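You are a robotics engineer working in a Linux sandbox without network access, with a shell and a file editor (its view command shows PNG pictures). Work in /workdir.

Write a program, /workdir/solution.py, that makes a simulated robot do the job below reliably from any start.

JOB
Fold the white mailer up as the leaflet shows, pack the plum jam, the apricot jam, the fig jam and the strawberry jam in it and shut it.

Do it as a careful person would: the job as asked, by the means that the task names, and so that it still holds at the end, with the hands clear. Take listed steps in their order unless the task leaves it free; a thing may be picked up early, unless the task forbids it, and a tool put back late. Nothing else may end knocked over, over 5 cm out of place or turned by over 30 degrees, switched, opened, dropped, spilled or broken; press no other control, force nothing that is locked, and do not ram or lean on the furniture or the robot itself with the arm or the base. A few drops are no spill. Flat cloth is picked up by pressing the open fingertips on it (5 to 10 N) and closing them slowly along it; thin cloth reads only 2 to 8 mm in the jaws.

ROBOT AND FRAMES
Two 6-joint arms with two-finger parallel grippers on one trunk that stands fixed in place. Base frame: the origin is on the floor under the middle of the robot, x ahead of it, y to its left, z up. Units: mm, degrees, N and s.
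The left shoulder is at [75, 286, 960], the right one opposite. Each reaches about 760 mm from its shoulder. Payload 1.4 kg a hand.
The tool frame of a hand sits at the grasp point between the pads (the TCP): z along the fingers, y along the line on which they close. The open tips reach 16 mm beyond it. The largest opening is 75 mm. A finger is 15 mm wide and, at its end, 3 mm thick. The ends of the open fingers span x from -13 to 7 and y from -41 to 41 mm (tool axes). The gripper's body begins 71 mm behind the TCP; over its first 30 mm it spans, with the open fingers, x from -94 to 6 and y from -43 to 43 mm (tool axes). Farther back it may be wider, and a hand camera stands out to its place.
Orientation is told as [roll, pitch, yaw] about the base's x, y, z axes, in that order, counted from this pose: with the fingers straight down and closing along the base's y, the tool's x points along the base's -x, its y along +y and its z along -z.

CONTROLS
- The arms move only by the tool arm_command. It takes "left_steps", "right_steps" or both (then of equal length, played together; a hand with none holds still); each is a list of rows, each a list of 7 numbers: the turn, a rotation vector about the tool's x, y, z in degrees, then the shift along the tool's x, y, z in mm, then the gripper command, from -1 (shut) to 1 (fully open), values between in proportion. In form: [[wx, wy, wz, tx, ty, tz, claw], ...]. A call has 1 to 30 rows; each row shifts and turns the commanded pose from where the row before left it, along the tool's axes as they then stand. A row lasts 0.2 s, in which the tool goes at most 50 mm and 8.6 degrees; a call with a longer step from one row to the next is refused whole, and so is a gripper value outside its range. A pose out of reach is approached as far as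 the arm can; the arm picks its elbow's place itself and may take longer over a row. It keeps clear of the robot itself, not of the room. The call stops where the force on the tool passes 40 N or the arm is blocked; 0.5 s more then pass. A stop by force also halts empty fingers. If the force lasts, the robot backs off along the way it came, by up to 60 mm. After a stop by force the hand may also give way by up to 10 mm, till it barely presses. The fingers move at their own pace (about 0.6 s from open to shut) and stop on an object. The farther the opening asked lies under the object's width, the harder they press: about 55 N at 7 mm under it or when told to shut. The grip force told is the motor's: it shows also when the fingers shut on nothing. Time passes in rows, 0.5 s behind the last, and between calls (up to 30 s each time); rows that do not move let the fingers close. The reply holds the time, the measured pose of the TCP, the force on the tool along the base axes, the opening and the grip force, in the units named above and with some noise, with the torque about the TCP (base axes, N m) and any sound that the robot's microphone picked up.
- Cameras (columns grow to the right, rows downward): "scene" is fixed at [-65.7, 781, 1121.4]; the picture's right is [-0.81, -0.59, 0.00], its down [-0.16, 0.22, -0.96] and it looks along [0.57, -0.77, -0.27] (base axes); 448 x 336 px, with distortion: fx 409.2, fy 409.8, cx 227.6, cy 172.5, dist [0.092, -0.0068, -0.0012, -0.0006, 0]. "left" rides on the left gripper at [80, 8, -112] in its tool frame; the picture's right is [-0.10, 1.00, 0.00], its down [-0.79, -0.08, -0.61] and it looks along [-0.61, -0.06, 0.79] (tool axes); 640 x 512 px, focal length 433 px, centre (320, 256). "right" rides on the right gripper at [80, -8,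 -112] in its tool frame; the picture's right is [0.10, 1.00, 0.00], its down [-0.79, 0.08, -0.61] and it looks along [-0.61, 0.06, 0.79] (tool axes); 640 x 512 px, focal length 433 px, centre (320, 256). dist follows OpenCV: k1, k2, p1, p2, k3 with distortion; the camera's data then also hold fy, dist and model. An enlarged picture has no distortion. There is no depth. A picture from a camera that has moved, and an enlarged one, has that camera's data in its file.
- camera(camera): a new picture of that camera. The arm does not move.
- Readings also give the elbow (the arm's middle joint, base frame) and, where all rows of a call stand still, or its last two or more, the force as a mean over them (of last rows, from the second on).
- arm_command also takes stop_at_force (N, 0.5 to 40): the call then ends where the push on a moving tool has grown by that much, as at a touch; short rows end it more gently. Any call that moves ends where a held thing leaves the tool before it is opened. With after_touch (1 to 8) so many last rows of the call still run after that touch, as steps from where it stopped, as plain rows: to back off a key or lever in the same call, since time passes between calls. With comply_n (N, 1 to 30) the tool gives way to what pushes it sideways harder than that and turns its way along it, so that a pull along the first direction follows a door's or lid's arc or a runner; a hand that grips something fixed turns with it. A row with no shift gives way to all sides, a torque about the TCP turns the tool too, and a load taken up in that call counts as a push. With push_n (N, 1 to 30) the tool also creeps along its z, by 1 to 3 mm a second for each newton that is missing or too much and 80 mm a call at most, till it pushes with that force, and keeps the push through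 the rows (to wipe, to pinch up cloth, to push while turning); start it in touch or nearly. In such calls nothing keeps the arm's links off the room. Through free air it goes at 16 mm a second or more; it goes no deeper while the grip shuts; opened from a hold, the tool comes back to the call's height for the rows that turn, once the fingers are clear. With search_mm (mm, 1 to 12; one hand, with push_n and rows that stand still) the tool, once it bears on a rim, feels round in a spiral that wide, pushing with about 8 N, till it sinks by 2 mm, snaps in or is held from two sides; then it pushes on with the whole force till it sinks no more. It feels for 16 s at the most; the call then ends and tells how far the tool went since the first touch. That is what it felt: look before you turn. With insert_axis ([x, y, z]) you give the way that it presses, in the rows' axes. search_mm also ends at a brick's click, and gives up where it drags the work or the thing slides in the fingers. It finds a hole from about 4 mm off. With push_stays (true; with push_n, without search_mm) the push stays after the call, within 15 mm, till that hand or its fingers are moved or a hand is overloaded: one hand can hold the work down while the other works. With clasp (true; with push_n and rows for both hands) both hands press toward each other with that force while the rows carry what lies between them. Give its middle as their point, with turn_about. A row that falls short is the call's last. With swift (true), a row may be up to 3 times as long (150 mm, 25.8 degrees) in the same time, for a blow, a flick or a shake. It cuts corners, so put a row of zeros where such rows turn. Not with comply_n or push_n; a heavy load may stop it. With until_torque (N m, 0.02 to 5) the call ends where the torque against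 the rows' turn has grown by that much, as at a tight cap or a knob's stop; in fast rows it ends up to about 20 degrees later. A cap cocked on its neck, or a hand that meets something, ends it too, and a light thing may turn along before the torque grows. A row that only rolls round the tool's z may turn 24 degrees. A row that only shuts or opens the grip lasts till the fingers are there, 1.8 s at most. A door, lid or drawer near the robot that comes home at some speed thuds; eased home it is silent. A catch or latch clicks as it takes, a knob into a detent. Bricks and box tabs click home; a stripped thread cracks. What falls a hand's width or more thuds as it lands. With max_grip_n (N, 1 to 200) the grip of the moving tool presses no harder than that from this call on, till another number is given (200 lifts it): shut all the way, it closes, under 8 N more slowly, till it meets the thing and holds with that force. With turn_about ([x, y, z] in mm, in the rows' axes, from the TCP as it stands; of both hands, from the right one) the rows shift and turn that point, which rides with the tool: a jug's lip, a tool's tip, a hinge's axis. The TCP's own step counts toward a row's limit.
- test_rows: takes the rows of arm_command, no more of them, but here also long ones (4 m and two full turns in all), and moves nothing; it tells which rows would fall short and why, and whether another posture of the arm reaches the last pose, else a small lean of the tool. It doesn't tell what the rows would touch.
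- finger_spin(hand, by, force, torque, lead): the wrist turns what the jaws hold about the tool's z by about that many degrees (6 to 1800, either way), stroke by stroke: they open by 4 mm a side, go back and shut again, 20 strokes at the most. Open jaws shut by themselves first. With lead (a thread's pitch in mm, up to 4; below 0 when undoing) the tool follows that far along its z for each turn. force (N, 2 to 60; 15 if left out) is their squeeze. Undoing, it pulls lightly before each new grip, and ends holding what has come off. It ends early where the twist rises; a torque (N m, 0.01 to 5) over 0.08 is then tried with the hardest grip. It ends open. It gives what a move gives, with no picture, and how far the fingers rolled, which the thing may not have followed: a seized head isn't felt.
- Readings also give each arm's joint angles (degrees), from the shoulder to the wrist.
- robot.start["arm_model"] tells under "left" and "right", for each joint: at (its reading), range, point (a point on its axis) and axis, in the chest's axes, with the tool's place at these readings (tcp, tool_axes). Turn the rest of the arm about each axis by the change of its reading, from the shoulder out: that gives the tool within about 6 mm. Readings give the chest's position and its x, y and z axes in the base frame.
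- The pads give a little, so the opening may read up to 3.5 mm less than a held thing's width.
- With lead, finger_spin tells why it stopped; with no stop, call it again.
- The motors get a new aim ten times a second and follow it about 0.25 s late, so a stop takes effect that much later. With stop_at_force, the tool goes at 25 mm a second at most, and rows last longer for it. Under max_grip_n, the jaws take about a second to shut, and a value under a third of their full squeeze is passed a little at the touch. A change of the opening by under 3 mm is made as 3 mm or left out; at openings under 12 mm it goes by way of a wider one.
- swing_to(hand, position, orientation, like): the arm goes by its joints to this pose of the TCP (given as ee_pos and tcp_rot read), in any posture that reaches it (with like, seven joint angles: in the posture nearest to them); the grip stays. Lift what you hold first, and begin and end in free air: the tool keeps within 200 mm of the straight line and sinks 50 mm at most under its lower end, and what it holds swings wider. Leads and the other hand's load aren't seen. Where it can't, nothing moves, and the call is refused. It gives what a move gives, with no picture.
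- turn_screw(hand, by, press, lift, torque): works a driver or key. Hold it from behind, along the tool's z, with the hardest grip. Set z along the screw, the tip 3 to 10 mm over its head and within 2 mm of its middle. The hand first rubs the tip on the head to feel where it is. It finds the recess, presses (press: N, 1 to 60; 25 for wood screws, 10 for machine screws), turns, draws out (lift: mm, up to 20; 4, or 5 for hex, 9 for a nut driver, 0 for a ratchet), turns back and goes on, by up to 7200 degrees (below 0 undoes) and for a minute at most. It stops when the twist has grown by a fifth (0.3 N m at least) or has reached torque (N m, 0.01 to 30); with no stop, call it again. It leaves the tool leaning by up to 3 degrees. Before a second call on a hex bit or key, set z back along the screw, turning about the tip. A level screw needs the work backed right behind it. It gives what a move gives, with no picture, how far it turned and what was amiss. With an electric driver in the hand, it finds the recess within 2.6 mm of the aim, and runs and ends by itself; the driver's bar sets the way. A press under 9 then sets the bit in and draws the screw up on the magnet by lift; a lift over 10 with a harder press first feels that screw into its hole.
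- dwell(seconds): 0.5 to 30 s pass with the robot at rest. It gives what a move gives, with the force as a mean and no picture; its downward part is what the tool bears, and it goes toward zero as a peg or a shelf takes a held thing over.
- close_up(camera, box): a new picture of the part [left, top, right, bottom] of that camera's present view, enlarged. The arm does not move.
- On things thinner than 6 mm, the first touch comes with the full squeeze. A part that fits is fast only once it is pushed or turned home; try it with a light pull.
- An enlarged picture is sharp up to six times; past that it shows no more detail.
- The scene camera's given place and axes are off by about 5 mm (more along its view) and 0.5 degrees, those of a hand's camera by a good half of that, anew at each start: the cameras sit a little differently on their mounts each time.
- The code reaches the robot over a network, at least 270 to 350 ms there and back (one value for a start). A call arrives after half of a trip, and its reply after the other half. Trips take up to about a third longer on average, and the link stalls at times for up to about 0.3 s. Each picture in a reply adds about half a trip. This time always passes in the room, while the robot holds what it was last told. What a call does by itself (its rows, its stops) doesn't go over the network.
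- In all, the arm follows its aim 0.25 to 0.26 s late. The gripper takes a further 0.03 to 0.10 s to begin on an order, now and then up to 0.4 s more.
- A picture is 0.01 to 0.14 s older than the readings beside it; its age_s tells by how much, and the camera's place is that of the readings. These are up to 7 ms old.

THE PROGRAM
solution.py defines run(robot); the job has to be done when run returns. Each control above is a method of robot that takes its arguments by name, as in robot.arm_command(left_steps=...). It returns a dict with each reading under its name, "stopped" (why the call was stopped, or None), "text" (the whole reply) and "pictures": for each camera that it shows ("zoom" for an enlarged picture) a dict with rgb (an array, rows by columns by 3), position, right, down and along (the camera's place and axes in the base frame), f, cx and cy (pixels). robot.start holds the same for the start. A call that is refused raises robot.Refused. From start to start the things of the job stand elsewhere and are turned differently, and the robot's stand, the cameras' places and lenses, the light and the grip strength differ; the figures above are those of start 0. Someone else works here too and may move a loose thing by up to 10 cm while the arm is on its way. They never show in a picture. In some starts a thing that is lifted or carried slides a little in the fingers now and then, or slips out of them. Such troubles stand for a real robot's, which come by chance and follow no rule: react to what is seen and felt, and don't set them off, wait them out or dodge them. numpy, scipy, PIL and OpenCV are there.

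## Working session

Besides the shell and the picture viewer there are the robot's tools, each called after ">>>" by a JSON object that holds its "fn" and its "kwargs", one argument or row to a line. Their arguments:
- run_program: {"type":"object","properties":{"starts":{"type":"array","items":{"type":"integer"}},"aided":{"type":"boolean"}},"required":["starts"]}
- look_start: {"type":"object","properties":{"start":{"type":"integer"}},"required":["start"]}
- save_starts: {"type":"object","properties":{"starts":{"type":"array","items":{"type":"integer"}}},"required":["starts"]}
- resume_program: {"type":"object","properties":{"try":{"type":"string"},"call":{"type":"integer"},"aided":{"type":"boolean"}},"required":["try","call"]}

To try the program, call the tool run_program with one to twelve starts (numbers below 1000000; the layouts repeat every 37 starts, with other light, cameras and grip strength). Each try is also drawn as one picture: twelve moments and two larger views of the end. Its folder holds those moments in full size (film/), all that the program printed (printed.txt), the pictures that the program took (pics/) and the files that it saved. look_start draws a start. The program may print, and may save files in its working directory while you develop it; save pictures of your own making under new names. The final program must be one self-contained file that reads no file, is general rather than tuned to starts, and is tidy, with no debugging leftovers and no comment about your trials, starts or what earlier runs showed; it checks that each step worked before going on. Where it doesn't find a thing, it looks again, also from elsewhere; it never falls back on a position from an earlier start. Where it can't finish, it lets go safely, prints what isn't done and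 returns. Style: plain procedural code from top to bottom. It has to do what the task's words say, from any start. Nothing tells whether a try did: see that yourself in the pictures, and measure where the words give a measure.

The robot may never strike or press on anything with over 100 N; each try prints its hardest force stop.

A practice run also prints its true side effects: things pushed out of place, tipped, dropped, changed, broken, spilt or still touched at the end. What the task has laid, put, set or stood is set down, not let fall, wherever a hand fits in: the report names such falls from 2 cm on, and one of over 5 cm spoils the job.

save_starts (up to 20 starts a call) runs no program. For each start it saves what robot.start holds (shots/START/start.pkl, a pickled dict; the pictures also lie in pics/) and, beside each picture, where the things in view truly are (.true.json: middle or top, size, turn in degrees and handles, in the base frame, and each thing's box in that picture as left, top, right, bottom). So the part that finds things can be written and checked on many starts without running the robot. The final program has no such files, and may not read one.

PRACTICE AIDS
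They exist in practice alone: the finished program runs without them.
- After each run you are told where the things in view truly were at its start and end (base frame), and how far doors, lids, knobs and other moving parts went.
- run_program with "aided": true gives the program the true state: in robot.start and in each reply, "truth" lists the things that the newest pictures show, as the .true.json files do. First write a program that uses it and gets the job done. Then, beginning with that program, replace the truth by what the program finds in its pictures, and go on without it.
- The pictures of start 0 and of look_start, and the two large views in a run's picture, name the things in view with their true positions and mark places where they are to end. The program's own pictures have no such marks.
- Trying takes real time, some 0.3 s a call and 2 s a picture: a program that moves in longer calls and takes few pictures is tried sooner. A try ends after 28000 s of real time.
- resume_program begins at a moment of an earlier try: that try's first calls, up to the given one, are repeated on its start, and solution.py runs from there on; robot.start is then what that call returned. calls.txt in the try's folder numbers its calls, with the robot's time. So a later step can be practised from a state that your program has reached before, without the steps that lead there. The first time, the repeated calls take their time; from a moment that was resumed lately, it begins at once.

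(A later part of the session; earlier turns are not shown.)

View /workdir/runs/122_start293/film.png

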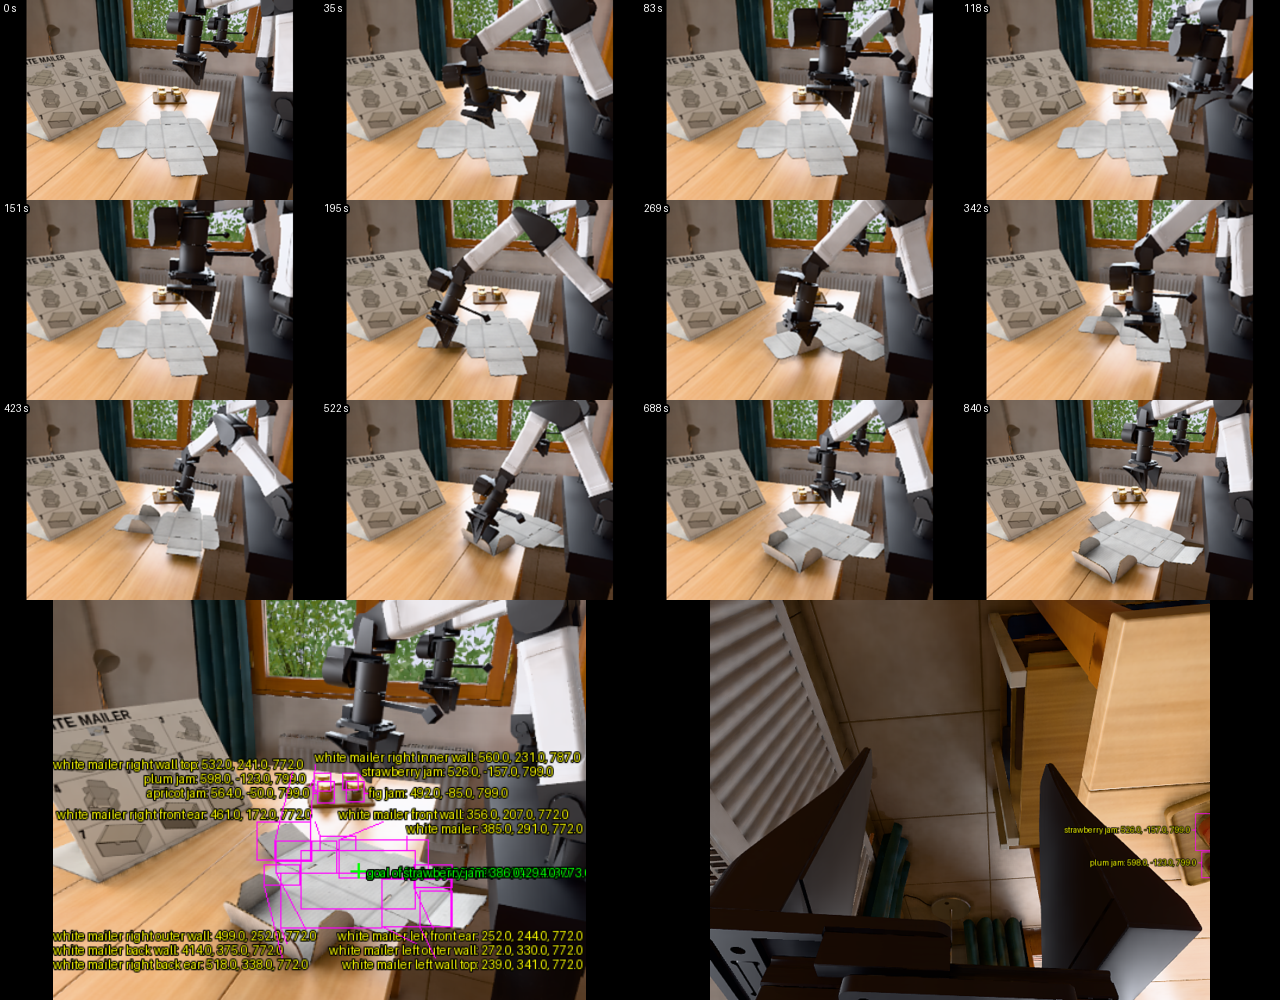

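```bash
cd /workdir && ls runs/122_start293 runs/122_start293/pics | head -120 && cut -c1-150 runs/122_start293/calls.txt | head -40
```

```text
runs/122_start293:
calls.txt
film
film.png
pics
printed.txt
solution.py

runs/122_start293/pics:
000_left.json
000_left.png
000_right.json
000_right.png
000_scene.json
000_scene.png
006_left.json
006_left.png
008_left.json
008_left.png
012_left.json
012_left.png
014_left.json
014_left.png
017_left.json
017_left.png
020_left.json
020_left.png
022_left.json
022_left.png
025_left.json
025_left.png
027_left.json
027_left.png
030_left.json
030_left.png
035_right.json
035_right.png
038_right.json
038_right.png
040_right.json
040_right.png
043_right.json
043_right.png
046_right.json
046_right.png
048_right.json
048_right.png
055_left.json
055_left.png
057_left.json
057_left.png
063_right.json
063_right.png
065_right.json
065_right.png
068_right.json
068_right.png
070_right.json
070_right.png
073_right.json
073_right.png
075_right.json
075_right.png
079_left.json
079_left.png
088_left.json
088_left.png
090_left.json
090_left.png
098_left.json
098_left.png
101_left.json
101_left.png
106_left.json
106_left.png
108_left.json
108_left.png
117_left.json
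117_left.png
119_left.json
119_left.png
125_left.json
125_left.png
127_left.json
127_left.png
133_left.json
133_left.png
136_left.json
136_left.png
141_left.json
141_left.png
144_left.json
144_left.png
148_left.json
148_left.png
151_left.json
151_left.png
157_left.json
157_left.png
160_left.json
160_left.png
166_left.json
166_left.png
168_left.json
168_left.png
176_left.json
176_left.png
178_left.json
178_left.png
184_left.json
184_left.png
186_left.json
186_left.png
194_left.json
194_left.png
196_left.json
196_left.png
204_left.json
204_left.png
206_left.json
1 1.3 s arm_command
2 2.3 s swing_to
3 4.4 s arm_command
4 5.4 s swing_to
5 5.7 s camera
6 10.3 s arm_command
7 10.6 s camera
8 24.7 s arm_command
9 25.1 s camera
10 28.5 s arm_command
11 28.8 s camera
12 35.0 s arm_command
13 35.3 s camera
14 41.9 s arm_command
15 42.2 s camera
16 45.6 s arm_command
17 45.9 s camera
18 53.6 s arm_command
19 53.9 s camera
20 57.2 s arm_command
21 57.5 s camera
22 62.4 s arm_command
23 62.7 s camera
24 67.0 s arm_command
25 72.7 s arm_command
26 76.1 s arm_command
27 76.4 s camera
28 82.6 s arm_command
29 82.9 s camera
30 86.4 s arm_command
31 86.7 s camera
32 90.8 s arm_command
33 91.0 s camera
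34 97.0 s arm_command
35 97.4 s camera
36 101.4 s arm_command
37 101.7 s camera
38 108.5 s arm_command
39 111.9 s arm_command
40 117.6 s arm_command
```

```bash
cd /workdir && awk 'NR>=195' runs/122_start293/calls.txt | awk '{printf "%s %s %s | ", $1,$2,substr($4,1,5)} END {print ""}' | fold -w 200; ls runs/122_start293/pics/*.png | tail -45 | xargs -n1 basename | tr '\n' ' '; ls runs/122_start293/film; cat dev/replay.py | head -80
```

```text
195 538.7 camer | 196 542.2 arm_c | 197 543.8 arm_c | 198 545.8 arm_c | 199 548.9 arm_c | 200 553.2 arm_c | 201 553.5 camer | 202 556.5 arm_c | 203 556.9 camer | 204 560.4 arm_c | 205 562.0 arm_c | 20
6 564.0 arm_c | 207 567.0 arm_c | 208 571.2 arm_c | 209 571.6 camer | 210 574.5 arm_c | 211 574.8 camer | 212 578.3 arm_c | 213 579.9 arm_c | 214 582.1 arm_c | 215 585.1 arm_c | 216 589.4 arm_c | 217 
595.2 arm_c | 218 596.4 arm_c | 219 596.7 camer | 220 599.9 arm_c | 221 600.2 camer | 222 603.7 arm_c | 223 605.3 arm_c | 224 607.3 arm_c | 225 610.4 arm_c | 226 614.4 arm_c | 227 614.7 camer | 228 61
7.5 arm_c | 229 617.8 camer | 230 621.2 arm_c | 231 622.8 arm_c | 232 624.9 arm_c | 233 627.9 arm_c | 234 632.2 arm_c | 235 632.5 camer | 236 635.5 arm_c | 237 635.8 camer | 238 639.3 arm_c | 239 640.
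9 arm_c | 240 642.9 arm_c | 241 646.3 arm_c | 242 650.5 arm_c | 243 650.8 camer | 244 653.9 arm_c | 245 654.2 camer | 246 657.6 arm_c | 247 659.2 arm_c | 248 661.3 arm_c | 249 664.8 arm_c | 250 669.0 
arm_c | 251 669.3 camer | 252 672.3 arm_c | 253 672.6 camer | 254 676.1 arm_c | 255 678.2 arm_c | 256 680.4 arm_c | 257 684.0 arm_c | 258 688.4 arm_c | 259 688.7 camer | 260 691.9 arm_c | 261 692.2 ca
mer | 262 695.7 arm_c | 263 697.3 arm_c | 264 699.4 arm_c | 265 702.9 arm_c | 266 707.3 arm_c | 267 707.6 camer | 268 710.5 arm_c | 269 710.8 camer | 270 714.5 arm_c | 271 716.1 arm_c | 272 718.1 arm_
c | 273 721.1 arm_c | 274 725.4 arm_c | 275 725.7 camer | 276 728.9 arm_c | 277 729.2 camer | 278 732.7 arm_c | 279 734.3 arm_c | 280 736.4 arm_c | 281 739.7 arm_c | 282 743.9 arm_c | 283 744.2 camer 
| 284 747.3 arm_c | 285 747.6 camer | 286 751.1 arm_c | 287 752.7 arm_c | 288 754.7 arm_c | 289 757.7 arm_c | 290 762.0 arm_c | 291 762.3 camer | 292 765.1 arm_c | 293 765.4 camer | 294 769.1 arm_c | 
295 770.8 arm_c | 296 773.0 arm_c | 297 776.0 arm_c | 298 780.4 arm_c | 299 780.7 camer | 300 783.7 arm_c | 301 784.0 camer | 302 787.5 arm_c | 303 789.2 arm_c | 304 791.2 arm_c | 305 794.6 arm_c | 30
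6 799.1 arm_c | 307 799.5 camer | 308 802.5 arm_c | 309 802.9 camer | 310 806.2 arm_c | 311 807.8 arm_c | 312 809.9 arm_c | 313 813.0 arm_c | 314 817.2 arm_c | 315 817.5 camer | 316 820.4 arm_c | 317 
820.7 camer | 318 824.2 arm_c | 319 825.8 arm_c | 320 827.8 arm_c | 321 831.1 arm_c | 322 835.3 arm_c | 323 835.6 camer | 324 840.2 arm_c | 
176_left.png 178_left.png 184_left.png 186_left.png 194_left.png 196_left.png 204_left.png 206_left.png 213_left.png 215_left.png 223_left.png 225_left.png 231_left.png 233_left.png 240_left.png 242_left.png 248_left.png 250_left.png 259_left.png 261_left.png 267_left.png 270_left.png 276_left.png 278_left.png 285_left.png 287_left.png 293_left.png 295_left.png 302_left.png 304_left.png 310_left.png 312_left.png 319_left.png 321_left.png 327_left.png 329_left.png 335_left.png 338_left.png 344_left.png 346_left.png 352_left.png 354_left.png 361_left.png 363_left.png 369_left.png 00_0s.png
01_35s.png
02_83s.png
03_118s.png
04_151s.png
05_195s.png
06_269s.png
07_342s.png
08_423s.png
09_522s.png
10_688s.png
11_840s.png
"""replay.py run_dir : runs the program (with harness) on the recorded hand pictures; the arm goes where it is told"""
import sys,os,glob,json,pickle,numpy as np
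from PIL import Image
from scipy.spatial.transform import Rotation as Ro
RUN=os.path.abspath(sys.argv[1]); SRC=sys.argv[2] if len(sys.argv)>2 else RUN+'/solution.py'
src=open(SRC).read()+open('/workdir/dev/h.py').read(); os.makedirs('/tmp/replay',exist_ok=True); os.chdir('/tmp/replay'); exec(src)
JS=[j for j in sorted(glob.glob(RUN+'/pics/*.json')) if not j.endswith('scene.json') and '/000_' not in j]
def cam(j):
    d=json.load(open(j)); A=np.column_stack([d['right'],d['down'],d['along']]); u,_,vt=np.linalg.svd(A); return d,np.array(d['position']),u@vt
class Done(BaseException): pass
class Fake:
    Refused=KeyError
    def __init__(s):
        s.start=dict(text='',stopped=None,pictures=dict(scene={})); s.t=0
        S.x=np.zeros(90); s.mount={h:camera_mount(S.x,h) for h in SIDE}
        if os.environ.get('MOUNT'):
            for h in SIDE:
                v=next(v for v in (pickle.load(open(f,'rb'))[0] for f in sorted(glob.glob(os.environ['MOUNT']+'/v*.pkl'))) if v['hand']==h)
                _,c,A=cam([j for j in sorted(glob.glob(os.environ['MOUNT']+f'/pics/*_{h}.json')) if '/000_' not in j][0]); p,R=chain(h,v['q'])[:2]; s.mount[h]=(R.T@(c-p),R.T@A)
        for h in SIDE:
            s.start.update({h+'_finger_gap':75,h+'_contact_force':[0,0,0],h+'_ft_torque':[0,0,0],h+'_finger_force':8}); s.put(s.start,h,RUN+f'/pics/000_{h}.json')
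        s.last=s.start
    def put(s,r,h,j):
        d,c,A=cam(j); R=A@s.mount[h][1].T; r[h+'_ee_pos']=c-R@s.mount[h][0]; r[h+'_tcp_rot']=roll_pitch_yaw(R); return d
    def arm_command(s,**k):
        r=dict(s.last,text='click')
        for h in SIDE:
            if h+'_steps' in k:
                p,R=S.command[h]; r[h+'_ee_pos']=p; r[h+'_tcp_rot']=roll_pitch_yaw(R); r[h+'_finger_gap']=S.aim[h].grip
                if S.aim[h].p[2]>TABLE+60 and JS and JS[0].endswith(h+'.json'):
                    t=dict(r); s.put(t,h,JS[0])
                    if np.linalg.norm(t[h+'_ee_pos']-p)<45: r=t
        s.last=r; return r
    def swing_to(s,**k): return s.last
    def camera(s,camera):
        if not JS: raise Done
        j=JS.pop(0); r=dict(s.last); d=s.put(r,camera,j); off=np.linalg.norm(r[camera+'_ee_pos']-S.command[camera][0])
        say('  pic',os.path.basename(j),'off plan',round(off),'' if j.endswith(camera+'.json') else 'OTHER HAND')
        s.last=r; return dict(r,pictures={camera:dict(d,rgb=np.array(Image.open(j[:-4]+'png').convert('RGB')))})
_look=look
def look(hand):
    r=S.robot.camera(camera=hand); S.reading=r; v=make_view(hand,r['pictures'][hand]); _looked(v,hand); return v
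try: run(Fake())
except Done: pass
```

```bash
cd /workdir && cat src/f_place.py
```

```text
# ---------------------------------------------------------------- trying again, and putting the mailer where a stroke can be done

# The flaps that can be raised from flat: a point on the crease, the way that the flap lies from there, and its depth.
FLAPS = {('wing', 1): ((186, 76.7), 90, 51.8), ('wing', -1): ((186, -76.7), -90, 51.8), 'tuck': ((231, 0), 0, 56),
         'front': ((-57.5, 0), 180, 62.5), ('inner', 1): ((0, 158), 90, 58), ('inner', -1): ((0, -158), -90, 58)}
WINGS = [('wing', 1), ('wing', -1)]


def clear_hands():
    for hand in sorted(SIDE, key=lambda hand: hand in S.holding):
        withdraw(hand)


def recover():
    """After an upset: lets go, and sees how things stand."""
    doubt(BOX, (10, 10, 4))
    unsure = [name for name in CREASES if spread(name) > 20]
    for search in [partial(survey, hand, unsure) for hand in SIDE] + [lambda: locate([S.x[BOX[:2]], *LIKELY])] * 2:
        try:
            clear_hands()
            return search()
        except Upset:
            pass


def until(done, stroke, what, tries=4, passable=lambda: False):
    """Repeats a stroke, which is told the number of the try, till its work is seen to be done, or in the end passable."""
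    for attempt in range(tries):
        if done():
            return
        try:
            stroke(attempt)
        except Upset:
            recover()
    if not done() and not passable():
        raise Unfinished(what)


def moved_with(points, place):
    """Where points that ride with the mailer come to when it is put at this place: x, y and azimuth."""
    return (points - box_frame(S.x)[0]) @ rot((place[2] - S.x[BOX[2]]) * UP).T + [*place[:2], TABLE]


def leeway(card, place, inset):
    """How far the mailer would be from other things at this place, and from coming within inset of the table's edge."""
    return min(to_things(moved_with(card, place)).min(), place[0] - S.edge - inset + 8)


def route(target):
    """Places for the mailer on its way to the target, bulging out where the straight way is not clear."""
    start, card, routes = S.x[BOX], card_points(S.x), []
    way = np.array([*(target - start)[:2], wrapped(target[2] - start[2])])
    shares = np.linspace(0, 1, int(max(abs(way[2]) / 8, np.linalg.norm(way[:2]) / 30)) + 3)[:, None]
    for bulge in ((0, 0), (0, 40), (-40, 0), (40, 0), (-40, 50), (40, 50), (0, 90), (-50, 100), (50, 100)):
        places = start + shares * way + sin(180 * shares) * [*bulge, 0]
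        routes.append((min(5, *(leeway(card, place, 30) for place in places[1:-1])) - np.hypot(*bulge) / 50, places))
    return max(routes, key=lambda pair: pair[0])[1]


def handles():
    """The flaps that stand firmly enough to drag the mailer by, as long as it is empty."""
    names = ['front'] if fold('back') > 20 else [*WINGS, 'front', 'tuck']
    return [name for name in names if 55 < fold(name) < 115 and S.free == SEATS]


def plan_slide(shift):
    def point(option, z=0, force=0, share=0):
        spot, yaw, lean = option
        azimuth = outward('left', world([*spot, 0])) - S.x[BOX[2]] + yaw
        result = at([*spot, CARD + z], tool_axes(azimuth, azimuth, lean), 70, 0, [0, 0, -force])
        result.p += share * shift
        return result

    options = [(abs(yaw) / 20 + abs(lean - 15) / 8 + np.hypot(spot[0] - 50, spot[1]) / 40, (spot, yaw, lean))
               for spot in product((50, 0, -35), (0, 45, -45)) for yaw in (0, -30, 30) for lean in (5, 15, 25, 35)]
    return easiest('left', point, options, lambda P: [P(0, 14), P(90)], further=lambda P: [P(0, 14, 1), P(90, 0, 1)])


def slide(target):
    """Presses the open fingertips on the flat blank and slides it toward a place; it follows them most of the way."""
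    shift = np.array([*(target - S.x[BOX[:2]]), 0])
    P = plan_slide(shift).point
    approach('left', lambda: P(90))
    move('left', [P(12), P(-1), P(0, 14)], 15, 2)
    way = [P(0, 14, 1), P(4, 0, 1), P(90, 0, 1)]
    S.x[BOX] += 0.7 * shift
    doubt(BOX, (30, 30, 10))
    move('left', way, 10)
    survey('left')


def plan_drag(hand, name, places):
    """Plans a drag through these places, or only through the first ones if the hand cannot follow so far.

    While they are open, the jaws stand wider by as much as the flap overhangs its crease.
    """
    crease, out, depth = FLAPS[name]
    angle = fold(name)

    def point(option, z=0, grip=2, shut=False, place=None):
        flip, slant, _ = option
        overhang = min(depth * cos(angle), 31) * (grip > 2)
        result = at(np.array([*crease, 22 + z]) + overhang / 2 * heading(out),
                    rot(slant * heading(out)) @ tool_axes(out + 90 * flip), grip + abs(overhang), shut=shut)
        if place is not None:
            result.p, result.R = moved_with(result.p, place), rot((place[2] - S.x[BOX[2]]) * UP) @ result.R
        return result

    counts = {max(int(len(places) * share), 2) for share in (1, 0.75, 0.5, 0.3)}
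    options = [(20 * (1 - count / len(places)) + abs(slant) / 6, (flip, slant, count))
               for flip in (1, -1) for slant in range(-36, 37, 6) for count in counts]
    plan = easiest(hand, point, options, lambda P: [P(0, 44), P(65, 44)],
                   further=lambda P: [P(z, place=place) for place in places[P.args[0][2] - 1:0:-2] for z in (0, 65)])
    plan.name = name
    return plan


def drag(target):
    """Drags the mailer by a standing flap toward a place, as far as one grip allows."""
    places = route(target)
    plan = max((plan_drag(hand, name, places) for hand in SIDE for name in handles()),
               key=lambda plan: plan.score + 3 * (plan.hand == 'left'))
    hand, P, places = plan.hand, plan.point, places[1:plan.option[2]]
    approach(hand, lambda: P(65, 44))
    move(hand, [P(0, 44)], 15)
    move(hand, [P(shut=True)], 15, 5, 30)
    if gap(hand) < 1.2:
        doubt(FOLD[plan.name], 25)
        raise Upset('the jaws missed the flap')
    doubt(BOX, (30, 30, 10))
    move(hand, [P(2, shut=True, place=place) for place in places], 12, 2)
    S.x[BOX] = places[-1]
    move(hand, [P(), P(0, 40), P(0, 40), P(65, 44)], 15, 2, 200)
    check(hand, {})


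def better_place(usual, planner, inset):
    """A place near the usual one at which the planner's strokes score well, or None if the present one will do."""
    x, card = S.x, card_points(S.x)
    usual = np.array([max(usual[0], S.edge + inset), *usual[1:]])

    def remoteness(place):
        return np.linalg.norm(np.array([*(place - usual)[:2], wrapped(place[2] - usual[2])]) / [45, 55, 18])

    def merit(place):
        S.x = x.copy()
        S.x[BOX] = place
        score = min(planner().score, 11)
        S.x = x
        return score - remoteness(place)

    best, target = merit(x[BOX]) + 2.5 + min(leeway(card, x[BOX], inset), 0), None
    for steps in (product(range(-120, 121, 30), range(-120, 161, 40), range(-60, 61, 15)),
                  product((-15, 0, 15), (-20, 0, 20), (-7, 0, 7))):
        for place in sorted((usual if target is None else target) + np.array(list(steps)), key=remoteness):
            if 11 - remoteness(place) > best and remoteness(place) < max(6 - best / 2, 3) and leeway(card, place, inset) >= 7:
                best, target = max((best, target), (merit(place), place), key=lambda pair: pair[0])
    return target


def push_tray():
    """Pushes the tray a little way off, with the open fingertips at its rim."""
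    middle, axes = S.tray
    azimuth = (np.degrees(np.arctan2(axes[1, 0], axes[0, 0])) + 75) % 90 - 75

    def point(lean, ahead, z):
        R = tool_axes(azimuth, azimuth, lean)
        return aim((middle + (ahead - 90) * heading(azimuth) + z * UP - R @ [-7, 0, TIP], R), 70)

    P = easiest('right', point, [(abs(lean - 30) / 5, lean) for lean in range(25, 46, 5)],
                lambda P: [P(-18, 90), P(-18, 20)]).point
    park('left')
    go('right', P(-18, 90))
    S.pushed = True
    move('right', [P(-18, 8), P(-18, 8), P(34, 8), P(34, 8), P(18, 8), P(10, 110)], 8)
    find_tray()


def placed_for(usual, planner, inset=45):
    """The planner's plan, after the mailer has been dragged to a better place for it, or the tray pushed off, if need be."""
    for _ in range(4):
        target = better_place(usual, planner, inset) if handles() else None
        if target is None:
            break
        drag(target)
    plan = planner()
    if plan.score < -4 and not S.pushed and S.free == SEATS and cdist([S.tray[0]], card_points(S.x)).min() < 170:
        push_tray()
        return placed_for(usual, planner, inset)
    if plan.score <= -15:
        raise Upset('a stroke cannot be reached')
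    return plan
```

```bash
cd /workdir && cat src/d_move.py
```

```text
# ---------------------------------------------------------------- moving

def aim(pose, grip, force=(0, 0, 0), off=(0, 0, TIP), shut=False):
    """A way point: the true pose, the opening, and the force to give there at a point of the tool.

    With shut the jaws are told to close all the way, and the opening is the one that they should stop at.
    """
    return SimpleNamespace(p=np.asarray(pose[0], float), R=pose[1], grip=grip, force=np.asarray(force, float),
                           off=np.asarray(off, float), shut=shut)


def at(point, axes, grip=0.0, finger=0, force=(0, 0, 0), shut=False):
    """A way point told in the mailer's frame: where the fingertips are, or the inner edge of one of them."""
    A = box_frame(S.x)[1]
    R = A @ axes
    off = [0, finger * (grip / 2 + 0.7), TIP]
    return aim((world(point) - R @ off, R), grip, A @ np.asarray(force, float), off, shut)


def on(panel, angles, point, axes, grip, force=(0, 0, 0), shut=False):
    """A way point that rides with a panel when the creases stand at these angles; told as for the flat blank."""
    R, t = panel_frames({**folds(S.x), **angles})[panel]
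    return at(t + R @ np.asarray(point, float), R @ axes, grip, 0, force, shut)


def shifted(point, shift):
    return aim((point.p + shift, point.R), point.grip, shut=point.shut)


def take_reading(reply):
    """Keeps a reply, and follows the way that each joint last moved and what that does to its play."""
    S.reading = reply
    S.clicked |= 'click' in reply['text']
    for hand in SIDE:
        q = read_joints(hand)
        kept = np.ones(len(S.x))
        kept[ARM[hand][PLAY]] = np.exp(-np.abs(q - S.joints[hand]) / 30)
        S.x = S.x * kept
        S.P = S.P * np.outer(kept, kept) + np.diag((1 - kept ** 2) * PLAY_SPREAD ** 2)
        S.way[hand] = np.clip(S.way[hand] + (q - S.joints[hand]) / 0.4, -1, 1)
        S.joints[hand] = q


def felt(hand):
    return np.linalg.norm(S.reading[hand + '_contact_force'])


def squeeze(hand):
    return S.reading[hand + '_finger_force']


def lag(hand):
    return np.linalg.norm(true_pose(hand)[0] - S.aim[hand].p)


def forget_aim(hand):
    """After a stop the commanded pose is no longer known, and is reckoned from the readings."""
    q = read_joints(hand)
    p, _, points, axes = chain(hand, q)
    load = torques(points, axes, p, S.reading[hand + '_contact_force']) + axes @ S.reading[hand + '_ft_torque']
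    S.command[hand], S.reckoned[hand] = chain(hand, q - MOTOR_GIVE * load)[:2], True
    S.aim[hand] = aim(true_pose(hand), S.aim[hand].grip, shut=S.aim[hand].shut)


def claw(point):
    return -1.0 if point.shut else float(np.clip(point.grip / 37.5 - 1, -1, 1))


def rows_through(hand, points):
    """Rows for arm_command, with the arm's errors and its give under each point's force allowed for."""
    rows, way, last = [], S.way[hand], joints_for(hand, S.aim[hand].p, S.aim[hand].R)[0]
    for point in points:
        q = joints_for(hand, point.p, point.R)[0]
        way, last = np.clip(way + (q - last) / 0.4, -1, 1), q
        give = np.degrees(torques(*chain(hand, q)[2:], point.p + point.R @ point.off, point.force) / JOINT_STIFFNESS)
        p, R = chain(hand, q - joint_error(S.x, hand, gravity(hand, q), way) + give + FRICTION_LAG * way)[:2]
        p0, R0 = S.command[hand]
        turn, shift = rot_vector(R0.T @ R), p - p0
        count = int(max(np.linalg.norm(turn) / 8.5, np.linalg.norm(shift) / 49)) + 1
        for k in range(count):
            rows.append([*(turn / count).tolist(), *((R0 @ rot(turn * k / count)).T @ shift / count).tolist(), claw(point)])
        S.command[hand], S.aim[hand] = (p, R), point
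    return rows


def between(last, points, step):
    """The way points with straight steps of at most this length filled in."""
    out = []
    for point in points:
        turn = rot_vector(last.R.T @ point.R)
        count = int(max(np.linalg.norm(point.p - last.p) / step, np.linalg.norm(turn) / min(7, step / 2),
                        np.linalg.norm(point.force - last.force) / 3)) + 1
        for share in np.arange(1, count + 1) / count:
            p, grip, force, off = (a + (b - a) * share for a, b in (
                (last.p, point.p), (last.grip, point.grip), (last.force, point.force), (last.off, point.off)))
            out.append(aim((p, last.R @ rot(turn * share)), grip, force, off, point.shut))
        last = point
    return out


def within_reach(hand, point):
    """The way point, drawn in a little toward the shoulder if it would straighten the elbow."""
    q, spare = joints_for(hand, point.p, point.R)
    shoulder, _, wrist = chain(hand, q)[2][1:4]
    p = point.p + np.clip(SPARE - spare, 0, 15) * (shoulder - wrist) / np.linalg.norm(shoulder - wrist)
    if margin(hand, p, point.R) < -1:
        raise Upset('a way point is out of reach')
    return aim((p, point.R), point.grip, point.force, point.off, point.shut)


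def send(rows, grip_limit=None):
    """Runs these rows of each hand."""
    limit = {'max_grip_n': grip_limit} if grip_limit else {}
    take_reading(S.robot.arm_command(**{hand + '_steps': own for hand, own in rows.items()}, **limit))
    for hand in SIDE:
        if S.reading['stopped'] or f'{hand} hand out of reach' in S.reading['text']:
            forget_aim(hand)


def drive(ways, step=30.0, rest=1, grip_limit=None):
    """Takes one hand or both through their way points, with some rows of rest at the end.

    A hand that holds the mailer down takes up its push again after a stop. Card that comes out of the jaws is no
    reason to give up, as long as no jar is being carried.
    """
    ways = {hand: [within_reach(hand, point) for point in between(S.aim[hand], points, step)] for hand, points in ways.items()}
    count = max(map(len, ways.values())) + rest
    ways = {hand: points + points[-1:] * (count - len(points)) for hand, points in ways.items()}
    done = 0
    while done < count:
        for hand, point in S.holding.items():
            if hand not in ways and S.aim[hand] is not point:
                send({hand: rows_through(hand, [point])})
        rows = {hand: rows_through(hand, points[done:done + 24])[:30] for hand, points in ways.items()}
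        length, aims = max(map(len, rows.values())), dict(S.aim)
        send({hand: own + [[0.0] * 6 + own[-1][6:]] * (length - len(own)) for hand, own in rows.items()}, grip_limit)
        row = re.search(r'stopped in row (\d+).*left the tool', S.reading['text'])
        if row and not S.carrying:
            done += max(int(row[1]) - 1, 1)
        elif S.reading['stopped'] or any(np.linalg.norm(S.aim[hand].p - aims[hand].p) > 20 for hand in ways):
            raise Upset('the arm was stopped')
        else:
            done += 24


def move(hand, points, step=30.0, rest=1, grip_limit=None):
    drive({hand: points}, step, rest, grip_limit)


def set_jaws(hand, opening):
    """Moves the jaws alone."""
    last = S.aim[hand]
    S.aim[hand] = aim((last.p, last.R), opening, last.force, last.off)
    send({hand: [[0.0] * 6 + [claw(S.aim[hand])]] * 7}, 200)


# ---------------------------------------------------------------- choosing postures and ways

def card_points(x):
    return on_panels(panel_poses(x), SPOTS[:, 0].astype(int), np.c_[SPOTS[:, 1:], np.zeros(len(SPOTS))])


def bulks(hand, points):
    return np.vstack([bulk(hand, point.p, point.R, point.grip) for point in points])


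def to_things(points):
    """How far these points are from the robot's stand, the leaflet, the tray and the jars.

    The leaflet may be anywhere beyond the blank, except where a jar is being fetched from.
    """
    height = points[:, 2] - TABLE
    gaps = [np.maximum(points[:, 0] - 130, height - 130),
            np.maximum(S.far + 0.3 * height - points[:, 0], 110 - np.linalg.norm(points[:, :2] - S.fetching, axis=1))]
    if S.tray is not None:
        gaps.append(np.maximum(np.abs((points - S.tray[0]) @ S.tray[1])[:, :2].max(axis=1) - 90, height - 12))
    gaps += [np.maximum(np.linalg.norm(points[:, :2] - jar, axis=1) - 28, height - 56) for jar in S.jars]
    return np.min(gaps, axis=0)


def room(hand, point, card, other=None, first=FINGERS):
    """The room that the hand has at a way point. The fingers may touch the card unless first is 0.

    Where the hand presses down, how far that is from the table's edge counts as room too.
    """
    balls = bulk(hand, point.p, point.R, point.grip)
    places, gaps = balls[:, :3], to_things(balls[:, :3])
    gaps[first:] = np.min([gaps[first:], places[first:, 2] - TABLE - 2, cdist(places[first:], card).min(axis=1)], axis=0)
    if other is not None:
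        gaps = np.minimum(gaps, (cdist(places, other[:, :3]) - other[:, 3]).min(axis=1) - 32)
    pressing = [point.p[0] + point.R[0] @ [point.off[0], s * point.grip / 2, point.off[2]] - S.edge
                for s in (1, -1) if point.force[2] < -10]
    return min([np.min(gaps - balls[:, 3]), *pressing])


def easiest(hand, point, options, keys, other=None, further=lambda P: []):
    """Plans a stroke: of the (cost, option) pairs it takes the one whose key way points are best reached and have room.

    point(option, ...) makes the stroke's way points; keys and further list some, given that function with the option
    filled in. At the further ones the card will have moved. A score of 14 is the best; under 0 the stroke may well fail.
    """
    card, best = card_points(S.x), (-15.0, 0, options[0][1])
    for cost, option in sorted(options, key=lambda pair: pair[0]):
        if 14 - cost <= best[0]:
            break
        P, reach, tight = partial(point, option), 14, 0
        checks = [(key, card) for key in keys(P)] + [(key, [[0, 0, 0]]) for key in further(P)]
        for key, _ in checks:
            spare = margin(hand, key.p, key.R)
            reach = min(reach, spare - 3 * max(4 - spare, 0))
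            if reach - cost <= best[0]:
                break
        for key, obstacle in checks:
            if reach + tight - cost <= best[0]:
                break
            tight = min(tight, room(hand, key, obstacle, other) - 8)
        if reach + tight - cost > best[0]:
            best = (reach + tight - cost, cost, option)
    P = partial(point, best[2])
    return SimpleNamespace(hand=hand, score=best[0] + 0.6 * best[1], option=best[2], point=P,
                           bulk=bulks(hand, keys(P) + further(P)))


def other_hand(hand):
    return bulks(OTHER[hand], [S.aim[OTHER[hand]]])


def swing(hand, start, end):
    """Way points that turn the joints evenly from one way point to another."""
    first, last = joints_for(hand, start.p, start.R)[0], joints_for(hand, end.p, end.R)[0]
    count = int(np.abs(last - first).max() / 5) + 1
    return [aim(chain(hand, q)[:2], end.grip, shut=end.shut) for q in np.linspace(first, last, count + 1)[1:-1]] + [end]


def settle(hand, p, R):
    """Has the robot itself take the arm to this pose of its readings, in the usual posture; the command is then known."""
    like = np.insert(joints_for(hand, p, R)[0], 2, 0)
    try:
        take_reading(S.robot.swing_to(hand=hand, position=p.tolist(), orientation=roll_pitch_yaw(R).tolist(), like=like.tolist()))
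    except S.robot.Refused:
        return
    S.command[hand], S.reckoned[hand] = (p, R), False
    if S.reading['stopped']:
        forget_aim(hand)


def home(hand):
    return aim((np.array([290, 470 * SIDE[hand], 980]), tool_axes(10 * SIDE[hand])), 75)


def go(hand, point, rest=1):
    """Goes through free air to a way point, by as high a way as it takes to keep clear, or else round by its resting place."""
    start, card, other, ways = S.aim[hand], card_points(S.x), other_hand(hand), []
    need = min(20, *(room(hand, end, card, other, 0) - 2 for end in (start, point)))
    for lift in (0, 40, 80, 130):
        ends = [shifted(end, UP * min(lift, max(TABLE + 90 + lift - end.p[2], 0))) for end in (start, point)]
        if lift == 0 or all(margin(hand, end.p, end.R) >= min(margin(hand, low.p, low.R), 3)
                            for end, low in zip(ends, (start, point))):
            way = [ends[0], *swing(hand, *ends), point] if lift else swing(hand, start, point)
            ways.append((min(room(hand, step, card, other, 0) for step in way), way))
            if ways[-1][0] >= need:
                break
    else:
        aside = aim((home(hand).p, home(hand).R), point.grip, shut=point.shut)
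        way = swing(hand, start, aside) + swing(hand, aside, point)
        ways.append((min(need, *(room(hand, step, card, other, 0) for step in way)) - 8, way))
    move(hand, max(ways, key=lambda pair: pair[0])[1], rest=rest)
    if S.reckoned[hand]:
        settle(hand, *S.command[hand])


def park(hand):
    if np.linalg.norm(S.aim[hand].p - home(hand).p) > 30:
        go(hand, home(hand))


def withdraw(hand):
    """Lets go of whatever the hand is at, and draws it back along its fingers and up; a straight elbow is bent first."""
    S.holding.pop(hand, None)
    for _ in range(3):
        if S.reading[hand + '_joint angles'][3] < 20:
            p, R = true_pose(hand)
            settle(hand, p + 90 * UP - 70 * heading(outward(hand, p)), R)
        last = S.aim[hand] = aim(true_pose(hand), gap(hand))
        if last.p[2] > TABLE + 165:
            return
        eased = aim((last.p + 2 * UP, last.R), min(last.grip + 16, 75))
        back = shifted(eased, 35 * UP - 35 * last.R[:, 2])
        high = shifted(back, UP * max(TABLE + 170 - back.p[2], 0))
        try:
            return move(hand, [eased] * 4 + [point for point in (back, high) if margin(hand, point.p, point.R) > 0], 12, 1, 200)
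        except Upset:
            pass
```

```bash
cd /workdir && python3 -c "
from PIL import Image
import glob
fs=['204','206','213','215','223','225','231','233','240','242','248','250']
W=Image.new('RGB',(4*400,3*320))
for i,f in enumerate(fs):
    W.paste(Image.open(f'runs/122_start293/pics/{f}_left.png').resize((400,320)),((i%4)*400,(i//4)*320))
W.save('/tmp/m293.png')
"; cat dev/h.py; cat dev/ov.py
```

```text
# ---- dev harness
import pickle, time, traceback
np.set_printoptions(precision=1,suppress=True,linewidth=220)
LOG=open('log.txt','w')
D=SimpleNamespace(shares=[],n=0,T={},fresh=set(),verbose=True)
def say(*a): print(*a,file=LOG,flush=True)
SHORT={'front wall':'front','back wall':'back','lid':'lid','tuck flap':'tuck'}
for _n,_s in (('left',1),('right',-1)):
    for _a,_b in (('outer wall','outer'),('wall top','top'),('inner wall','inner'),('front ear','front ear'),('back ear','back ear'),('lid wing','wing')): SHORT[f'{_n} {_a}']=(_b,_s)
LONG={v:'white mailer '+k for k,v in SHORT.items()}
def nm(k): return k if isinstance(k,str) else ''.join(w[0] for w in k[0].split())+'.LR'[k[1]]
def tfolds(): return {SHORT[n[13:]]:t['now'] for n,t in D.T.items() if 'now' in t and n[13:] in SHORT}
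def tbox():
    m=D.T.get('white mailer')
    return None if m is None else np.array([*m['centre'][:2],m['yaw']+90])
def tstate():
    m=D.T.get('white mailer')
    if m is None: return ''
    return ' '.join(f'{nm(k)}={v:.0f}' for k,v in tfolds().items() if abs(v)>1.5 and LONG[k] in D.fresh and k not in getattr(S,'locked',()))+f" B{tbox()}"+(f" tilt{m['tilt']} z{m['centre'][2]}" if m['tilt'] else '')
def local(p):
    o,A=box_frame(S.x); return (p-o)@A
class Spy:
    def __init__(s,r): s.r=r; s.Refused=getattr(r,'Refused',Exception); s.start=r.start; s.eat(r.start)
    def eat(s,r):
        if 'truth' in r: D.fresh={t['name'] for t in r['truth']}
        for t in r.get('truth',[]): D.T[t['name']]=t
    def __getattr__(s,k):
        def f(**a):
            try: r=getattr(s.r,k)(**a)
            except s.Refused as e: say('   !! refused',k,str(e)[:200]); raise
            D.n+=1; s.eat(r)
            for l in r['text'].split('\n'):
                if k=='arm_command' and l.strip() and not l.startswith(('left_','right_','chest','clock')) and 'joints allow' not in l and 'stops so far' not in l and ('held thing' not in l or S.carrying): say('   !!',D.n,l[:150],*([r['left_contact_force'],r['right_contact_force']] if 'limit' in l else []))
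            return r
        return f
def st(tag='',*hands):
    o=[]
    for h in hands:
        p,R=true_pose(h); A=box_frame(S.x)[1]
        o+=[h[0],local(p+TIP*R[:,2]).round(),'F',(np.array(S.reading[h+'_contact_force'])@A).round(),'g',gap(h),round(squeeze(h))]
    say('  .',D.n,tag,*o,tstate())
def snap(size=110,at=(0,0,50)):
    print('snap',file=open('snaps.txt','a')); p=D.scene
    d=world(at)-p['position']; u=p['cx']+p['f']*(d@p['right'])/(d@p['along']); v=p['cy']+p['f']*(d@p['down'])/(d@p['along'])
    h=size*p['f']/(d@p['along'])
    S.robot.close_up(camera='scene',box=[int(max(0,u-h*4/3)),int(max(0,v-h)),int(min(448,u+h*4/3)),int(min(336,v+h))])
def checkpoint(name):
    pickle.dump(({k:v for k,v in vars(S).items() if k!='robot'},vars(D)),open(f'cp_{name}.pkl','wb'))
def resume(robot,tr,name):
    a,b=pickle.load(open(f'/workdir/runs/{tr}/cp_{name}.pkl','rb'))
    S.pressed=set(WINGS); vars(S).update(a); vars(D).update(b); S.robot=Spy(robot)
def _safe(f,/,*a,**k):
    try: f(*a,**k)
    except Exception: say('   ?? harness',traceback.format_exc()[-300:])
def _wrap(name,before=None,after=None):
    f=globals()[name]
    def g(*a,**k):
        if before: _safe(before,*a,**k)
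        r=f(*a,**k)
        if after: _safe(after,r,*a,**k)
        return r
    globals()[name]=g
def _desc(a):
    if isinstance(a,SimpleNamespace): return f"{a.hand[0]} {a.score:.0f} {np.round(a.option,0).tolist() if not any(isinstance(o,tuple) for o in np.atleast_1d(np.array(a.option,object))) else [o if isinstance(o,tuple) else round(o) for o in a.option]}"
    return nm(a) if isinstance(a,tuple) and isinstance(a[0],str) else str(a)
def _title(n):
    def f(*a,**k):
        if not S.holding and not S.carrying: checkpoint(D.n)
        say(f"== {D.n} t{S.reading.get('clock',0):.0f}",n,*map(_desc,[*a,*k.values()]),S.x[BOX].round())
    return f
for _n in 'slide drag lift_flap fold_flap press_flap hold_down grip_wall raise_front_wall raise_back_wall fold_ear roll_over latch close_side pack_jar square_wing reopen_lid shut_lid recover find_jars check_seats push_tray stand_up fold_up pack shut'.split(): _wrap(_n,_title(_n))
def _looked(v,hand):
    if v is not None: pickle.dump((dict(vars(v),tones=None,clear=None),S.x,S.P,tbox(),tfolds(),D.T),open(f'v{D.n:03d}.pkl','wb'))
_wrap('look',None,_looked)
_wrap('fit_view',None,lambda r,*a,**k: D.shares.append(round(float(r),2)))
def _bf0(v,*a): D.shares=[]; D.l0=local(true_pose(v.hand)[0]); D.unsure=[n for n in CREASES if spread(n)>3]
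def _bf1(r,v,*a):
    T=tfolds(); say('  fit',D.n,v.hand[0],D.shares,'' if r else 'FAILED','moved',(local(true_pose(v.hand)[0])-D.l0).round(),*(['off',(S.x[BOX]-tbox()).round()] if tbox() is not None else []),
        *[f"{nm(n)}={fold(n):.0f}~{spread(n):.0f}/{T.get(n,np.nan):.0f}{'' if LONG[n] in D.fresh else '?'}"+('WRONG' if LONG[n] in D.fresh and spread(n)<5 and abs(T[n]-fold(n))>6 else '') for n in CREASES if n in D.unsure or (LONG[n] in D.fresh and abs(T.get(n,0)-fold(n))>6 and n not in S.locked)])
_wrap('best_fit',_bf0,_bf1)
_wrap('drive',None,lambda r,ways,*a,**k: st('',*[h for h in ways if S.aim[h].p[2]<TABLE+getattr(D,"zlog",130) or S.carrying]) if any(S.aim[h].p[2]<TABLE+getattr(D,"zlog",130) for h in ways) or S.carrying else None)
_wrap('set_jaws',None,lambda r,h,*a,**k: st('jaws',h))
_wrap('lids_in',None,lambda r,*a,**k: say('  lids',D.n,*[l.round() for l in r],'true',*[np.array(t['centre']) for n,t in D.T.items() if n.endswith(' jam') and 'goal' not in n and n in D.fresh]))
_wrap('lying_near',None,lambda r,v,j,h,t: h and say('  lying',D.n,round(r[0],2),r[1].round(),*[(t['centre'],t['tilt']) for n,t in D.T.items() if n.endswith(' jam') and 'goal' not in n and n in D.fresh and t['tilt']]))
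_wrap('check_seats',None,lambda r: say('  free',S.free))
_wrap('lid_near',None,lambda r,*a: say('  lid near',r))
_wrap('carry',lambda s,*a: say('  carry',s.args))
_wrap('table_edge_in',None,lambda r,v: say('  edge in',D.n,v.hand[0],r))
_wrap('locate',None,lambda r,*a: say('  located',D.n,S.x[BOX],tstate()))
_wrap('find_table_edge',None,lambda r,*a: say('  edge',r))
_wrap('check_lid',None,lambda r: say('  lid seen at',fold('lid'),tstate()))
def _ups(s,*a): Exception.__init__(s,*a); say('   !! UPSET',D.n,*a,'in',[f.name for f in traceback.extract_stack()[-8:-1] if f.name not in('g','<lambda>')])
Upset.__init__=_ups
Unfinished.__init__=lambda s,*a:(Exception.__init__(s,*a),say('   !! UNFINISHED',D.n,*a))[0]
_run=run
def run(robot):
    D.scene={k:v for k,v in robot.start['pictures']['scene'].items() if k!='rgb'}
    try: _run(Spy(robot))
    except Exception: say('   !! ERROR',traceback.format_exc())
    say('== end',D.n,S.reading.get('clock'),tstate())
"""overview of the runs of one batch: strokes in short, with what went wrong"""
import sys,re,glob
AB=dict(lift_flap='L',fold_flap='F',press_flap='P',drag='>',slide='s>',hold_down='h',grip_wall='g',raise_front_wall='FW',raise_back_wall='BW',fold_ear='e',roll_over='R',latch='T',close_side='|S',pack_jar='J',square_wing='Q',shut_lid='LID',recover='REC',find_jars='fj')
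for d in sorted(glob.glob(f'/workdir/runs/{sys.argv[1]}_start*'),key=lambda d:int(d.split('start')[1])):
    if len(sys.argv)>2 and d.split('start')[1] not in sys.argv[2:]: continue
    o=[]; last=0
    for l in open(d+'/log.txt'):
        w=l.split()
        if l.startswith('== end'): o.append('END '+' '.join(x for x in w[4:] if x.startswith(('lid','tuck'))))
        elif l.startswith('=='):
            n=w[3]; last=int(w[1])
            if n in AB and n not in('hold_down','grip_wall'): o.append(AB[n]+(re.search(r'\] (\w+)',l)[1][:2] if n.endswith('flap') else ''))
        elif 'click' in l: o[-1]+=f'{int(w[1])-last}'
        elif 'UPSET' in l or 'UNFIN' in l: o.append('['+w[2]+' '+' '.join(w[3:]).split(' in [')[0][4:30]+']')
        elif '!!' in l: o.append('{'+' '.join(w[1:])[:110].replace('stopped in ','').replace('the commanded pose is now the measured one','').replace('the readings are from after the stop','')+'}')
    print(d.split('start')[1]+':',' '.join(o)[:900])
```

View /tmp/m293.png

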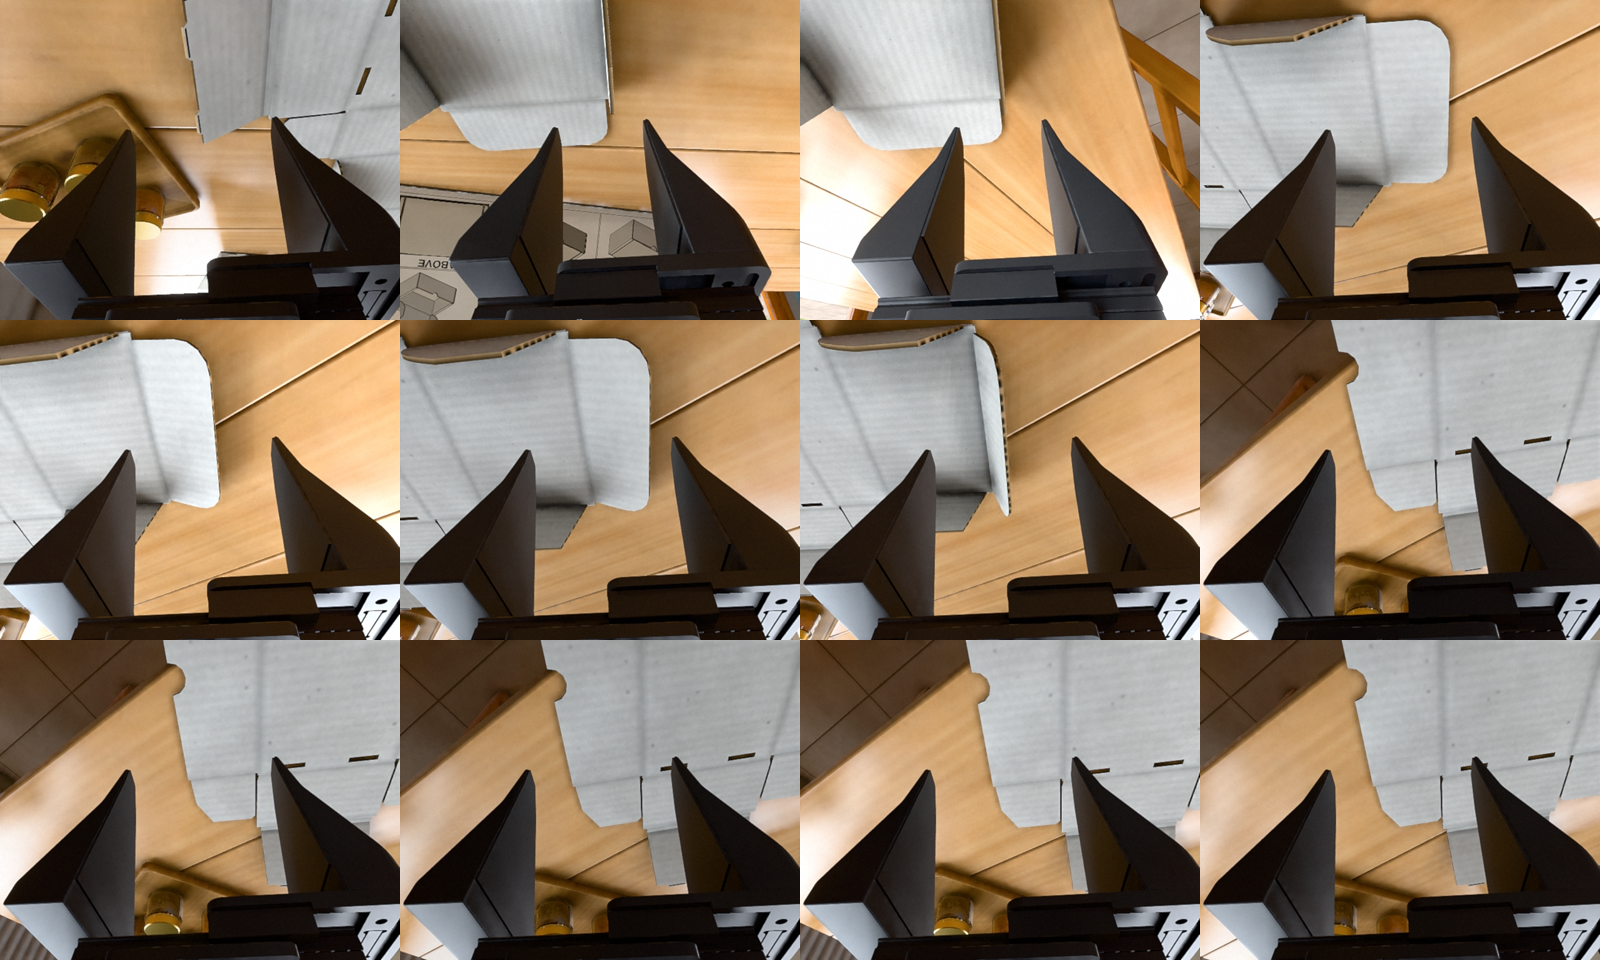

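```bash
cd /workdir && time python3 dev/replay.py runs/122_start293 2>&1 | tail -5; grep -v "^  \. " /tmp/replay/log.txt | cut -c1-170 | tail -110 | head -80
```

```text
Stopped because a flap could not be raised. Not done: folding the mailer up, packing the jars, shutting the lid.
   !! 262 click
   !! 263 click
   !! 264 click
  pic 302_left.json off plan 9 
  fit 265 l [0.94]  moved [-11.   2.   0.] front=7~2/nan?
== 265 t0 lift_flap l 14 [1, 0] front 8 [380. 243.  67.]
   !! 266 click
  pic 304_left.json off plan 8 
  fit 267 l [0.95]  moved [-1.  0. -0.]
   !! 268 click
   !! 269 click
   !! 270 click
   !! 271 click
   !! 272 click
   !! 273 click
  pic 310_left.json off plan 8 
  fit 274 l [0.97]  moved [-11.   1.   0.] front=6~2/nan?
== 274 t0 lift_flap l 14 [1, 0] front 9 [384. 252.  67.]
   !! 275 click
  pic 312_left.json off plan 9 
  fit 276 l [0.98]  moved [-0.  0.  0.]
   !! 277 click
   !! 278 click
   !! 279 click
   !! 280 click
   !! 281 click
   !! 282 click
  pic 319_left.json off plan 9 
  fit 283 l [0.94]  moved [-8.  0.  0.] front=5~2/nan?
== 283 t0 lift_flap l 14 [1, 0] front 10 [386. 259.  68.]
   !! 284 click
  pic 321_left.json off plan 8 
  fit 285 l [0.95]  moved [-1.  0.  0.]
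   !! 286 click
   !! 287 click
   !! 288 click
   !! 289 click
   !! 290 click
   !! 291 click
  pic 327_left.json off plan 10 
  fit 292 l [0.96]  moved [-10.   1.  -0.] front=6~2/nan?
== 292 t0 lift_flap l 14 [1, 5] front 11 [389. 267.  69.]
   !! 293 click
  pic 329_left.json off plan 6 
  fit 294 l [0.9]  moved [-0.  0. -0.]
   !! 295 click
   !! 296 click
   !! 297 click
   !! 298 click
   !! 299 click
   !! 300 click
  pic 335_left.json off plan 11 
  fit 301 l [0.92]  moved [-5.  1.  0.] front=5~2/nan?
== 301 t0 lift_flap l 14 [1, 5] front 12 [391. 272.  69.]
   !! 302 click
  pic 338_left.json off plan 8 
  fit 303 l [0.92]  moved [-0. -0. -0.]
   !! 304 click
   !! 305 click
   !! 306 click
   !! 307 click
   !! 308 click
   !! 309 click
  pic 344_left.json off plan 10 
  fit 310 l [0.92]  moved [-6.  1.  0.] front=5~2/nan?
== 310 t0 lift_flap l 14 [1, 5] front 13 [393. 278.  69.]
   !! 311 click
  pic 346_left.json off plan 9 
  fit 312 l [0.93]  moved [-0. -0. -0.]
   !! 313 click
   !! 314 click
   !! 315 click
   !! 316 click
   !! 317 click
   !! 318 click
  pic 352_left.json off plan 10 
  fit 319 l [0.91]  moved [-7.  1.  0.] front=5~2/nan?
== 319 t0 lift_flap l 14 [1, 5] front 14 [396. 284.  70.]
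   !! 320 click
  pic 354_left.json off plan 8 
real	1m32.170s
user	1m49.097s
sys	0m2.960s
```

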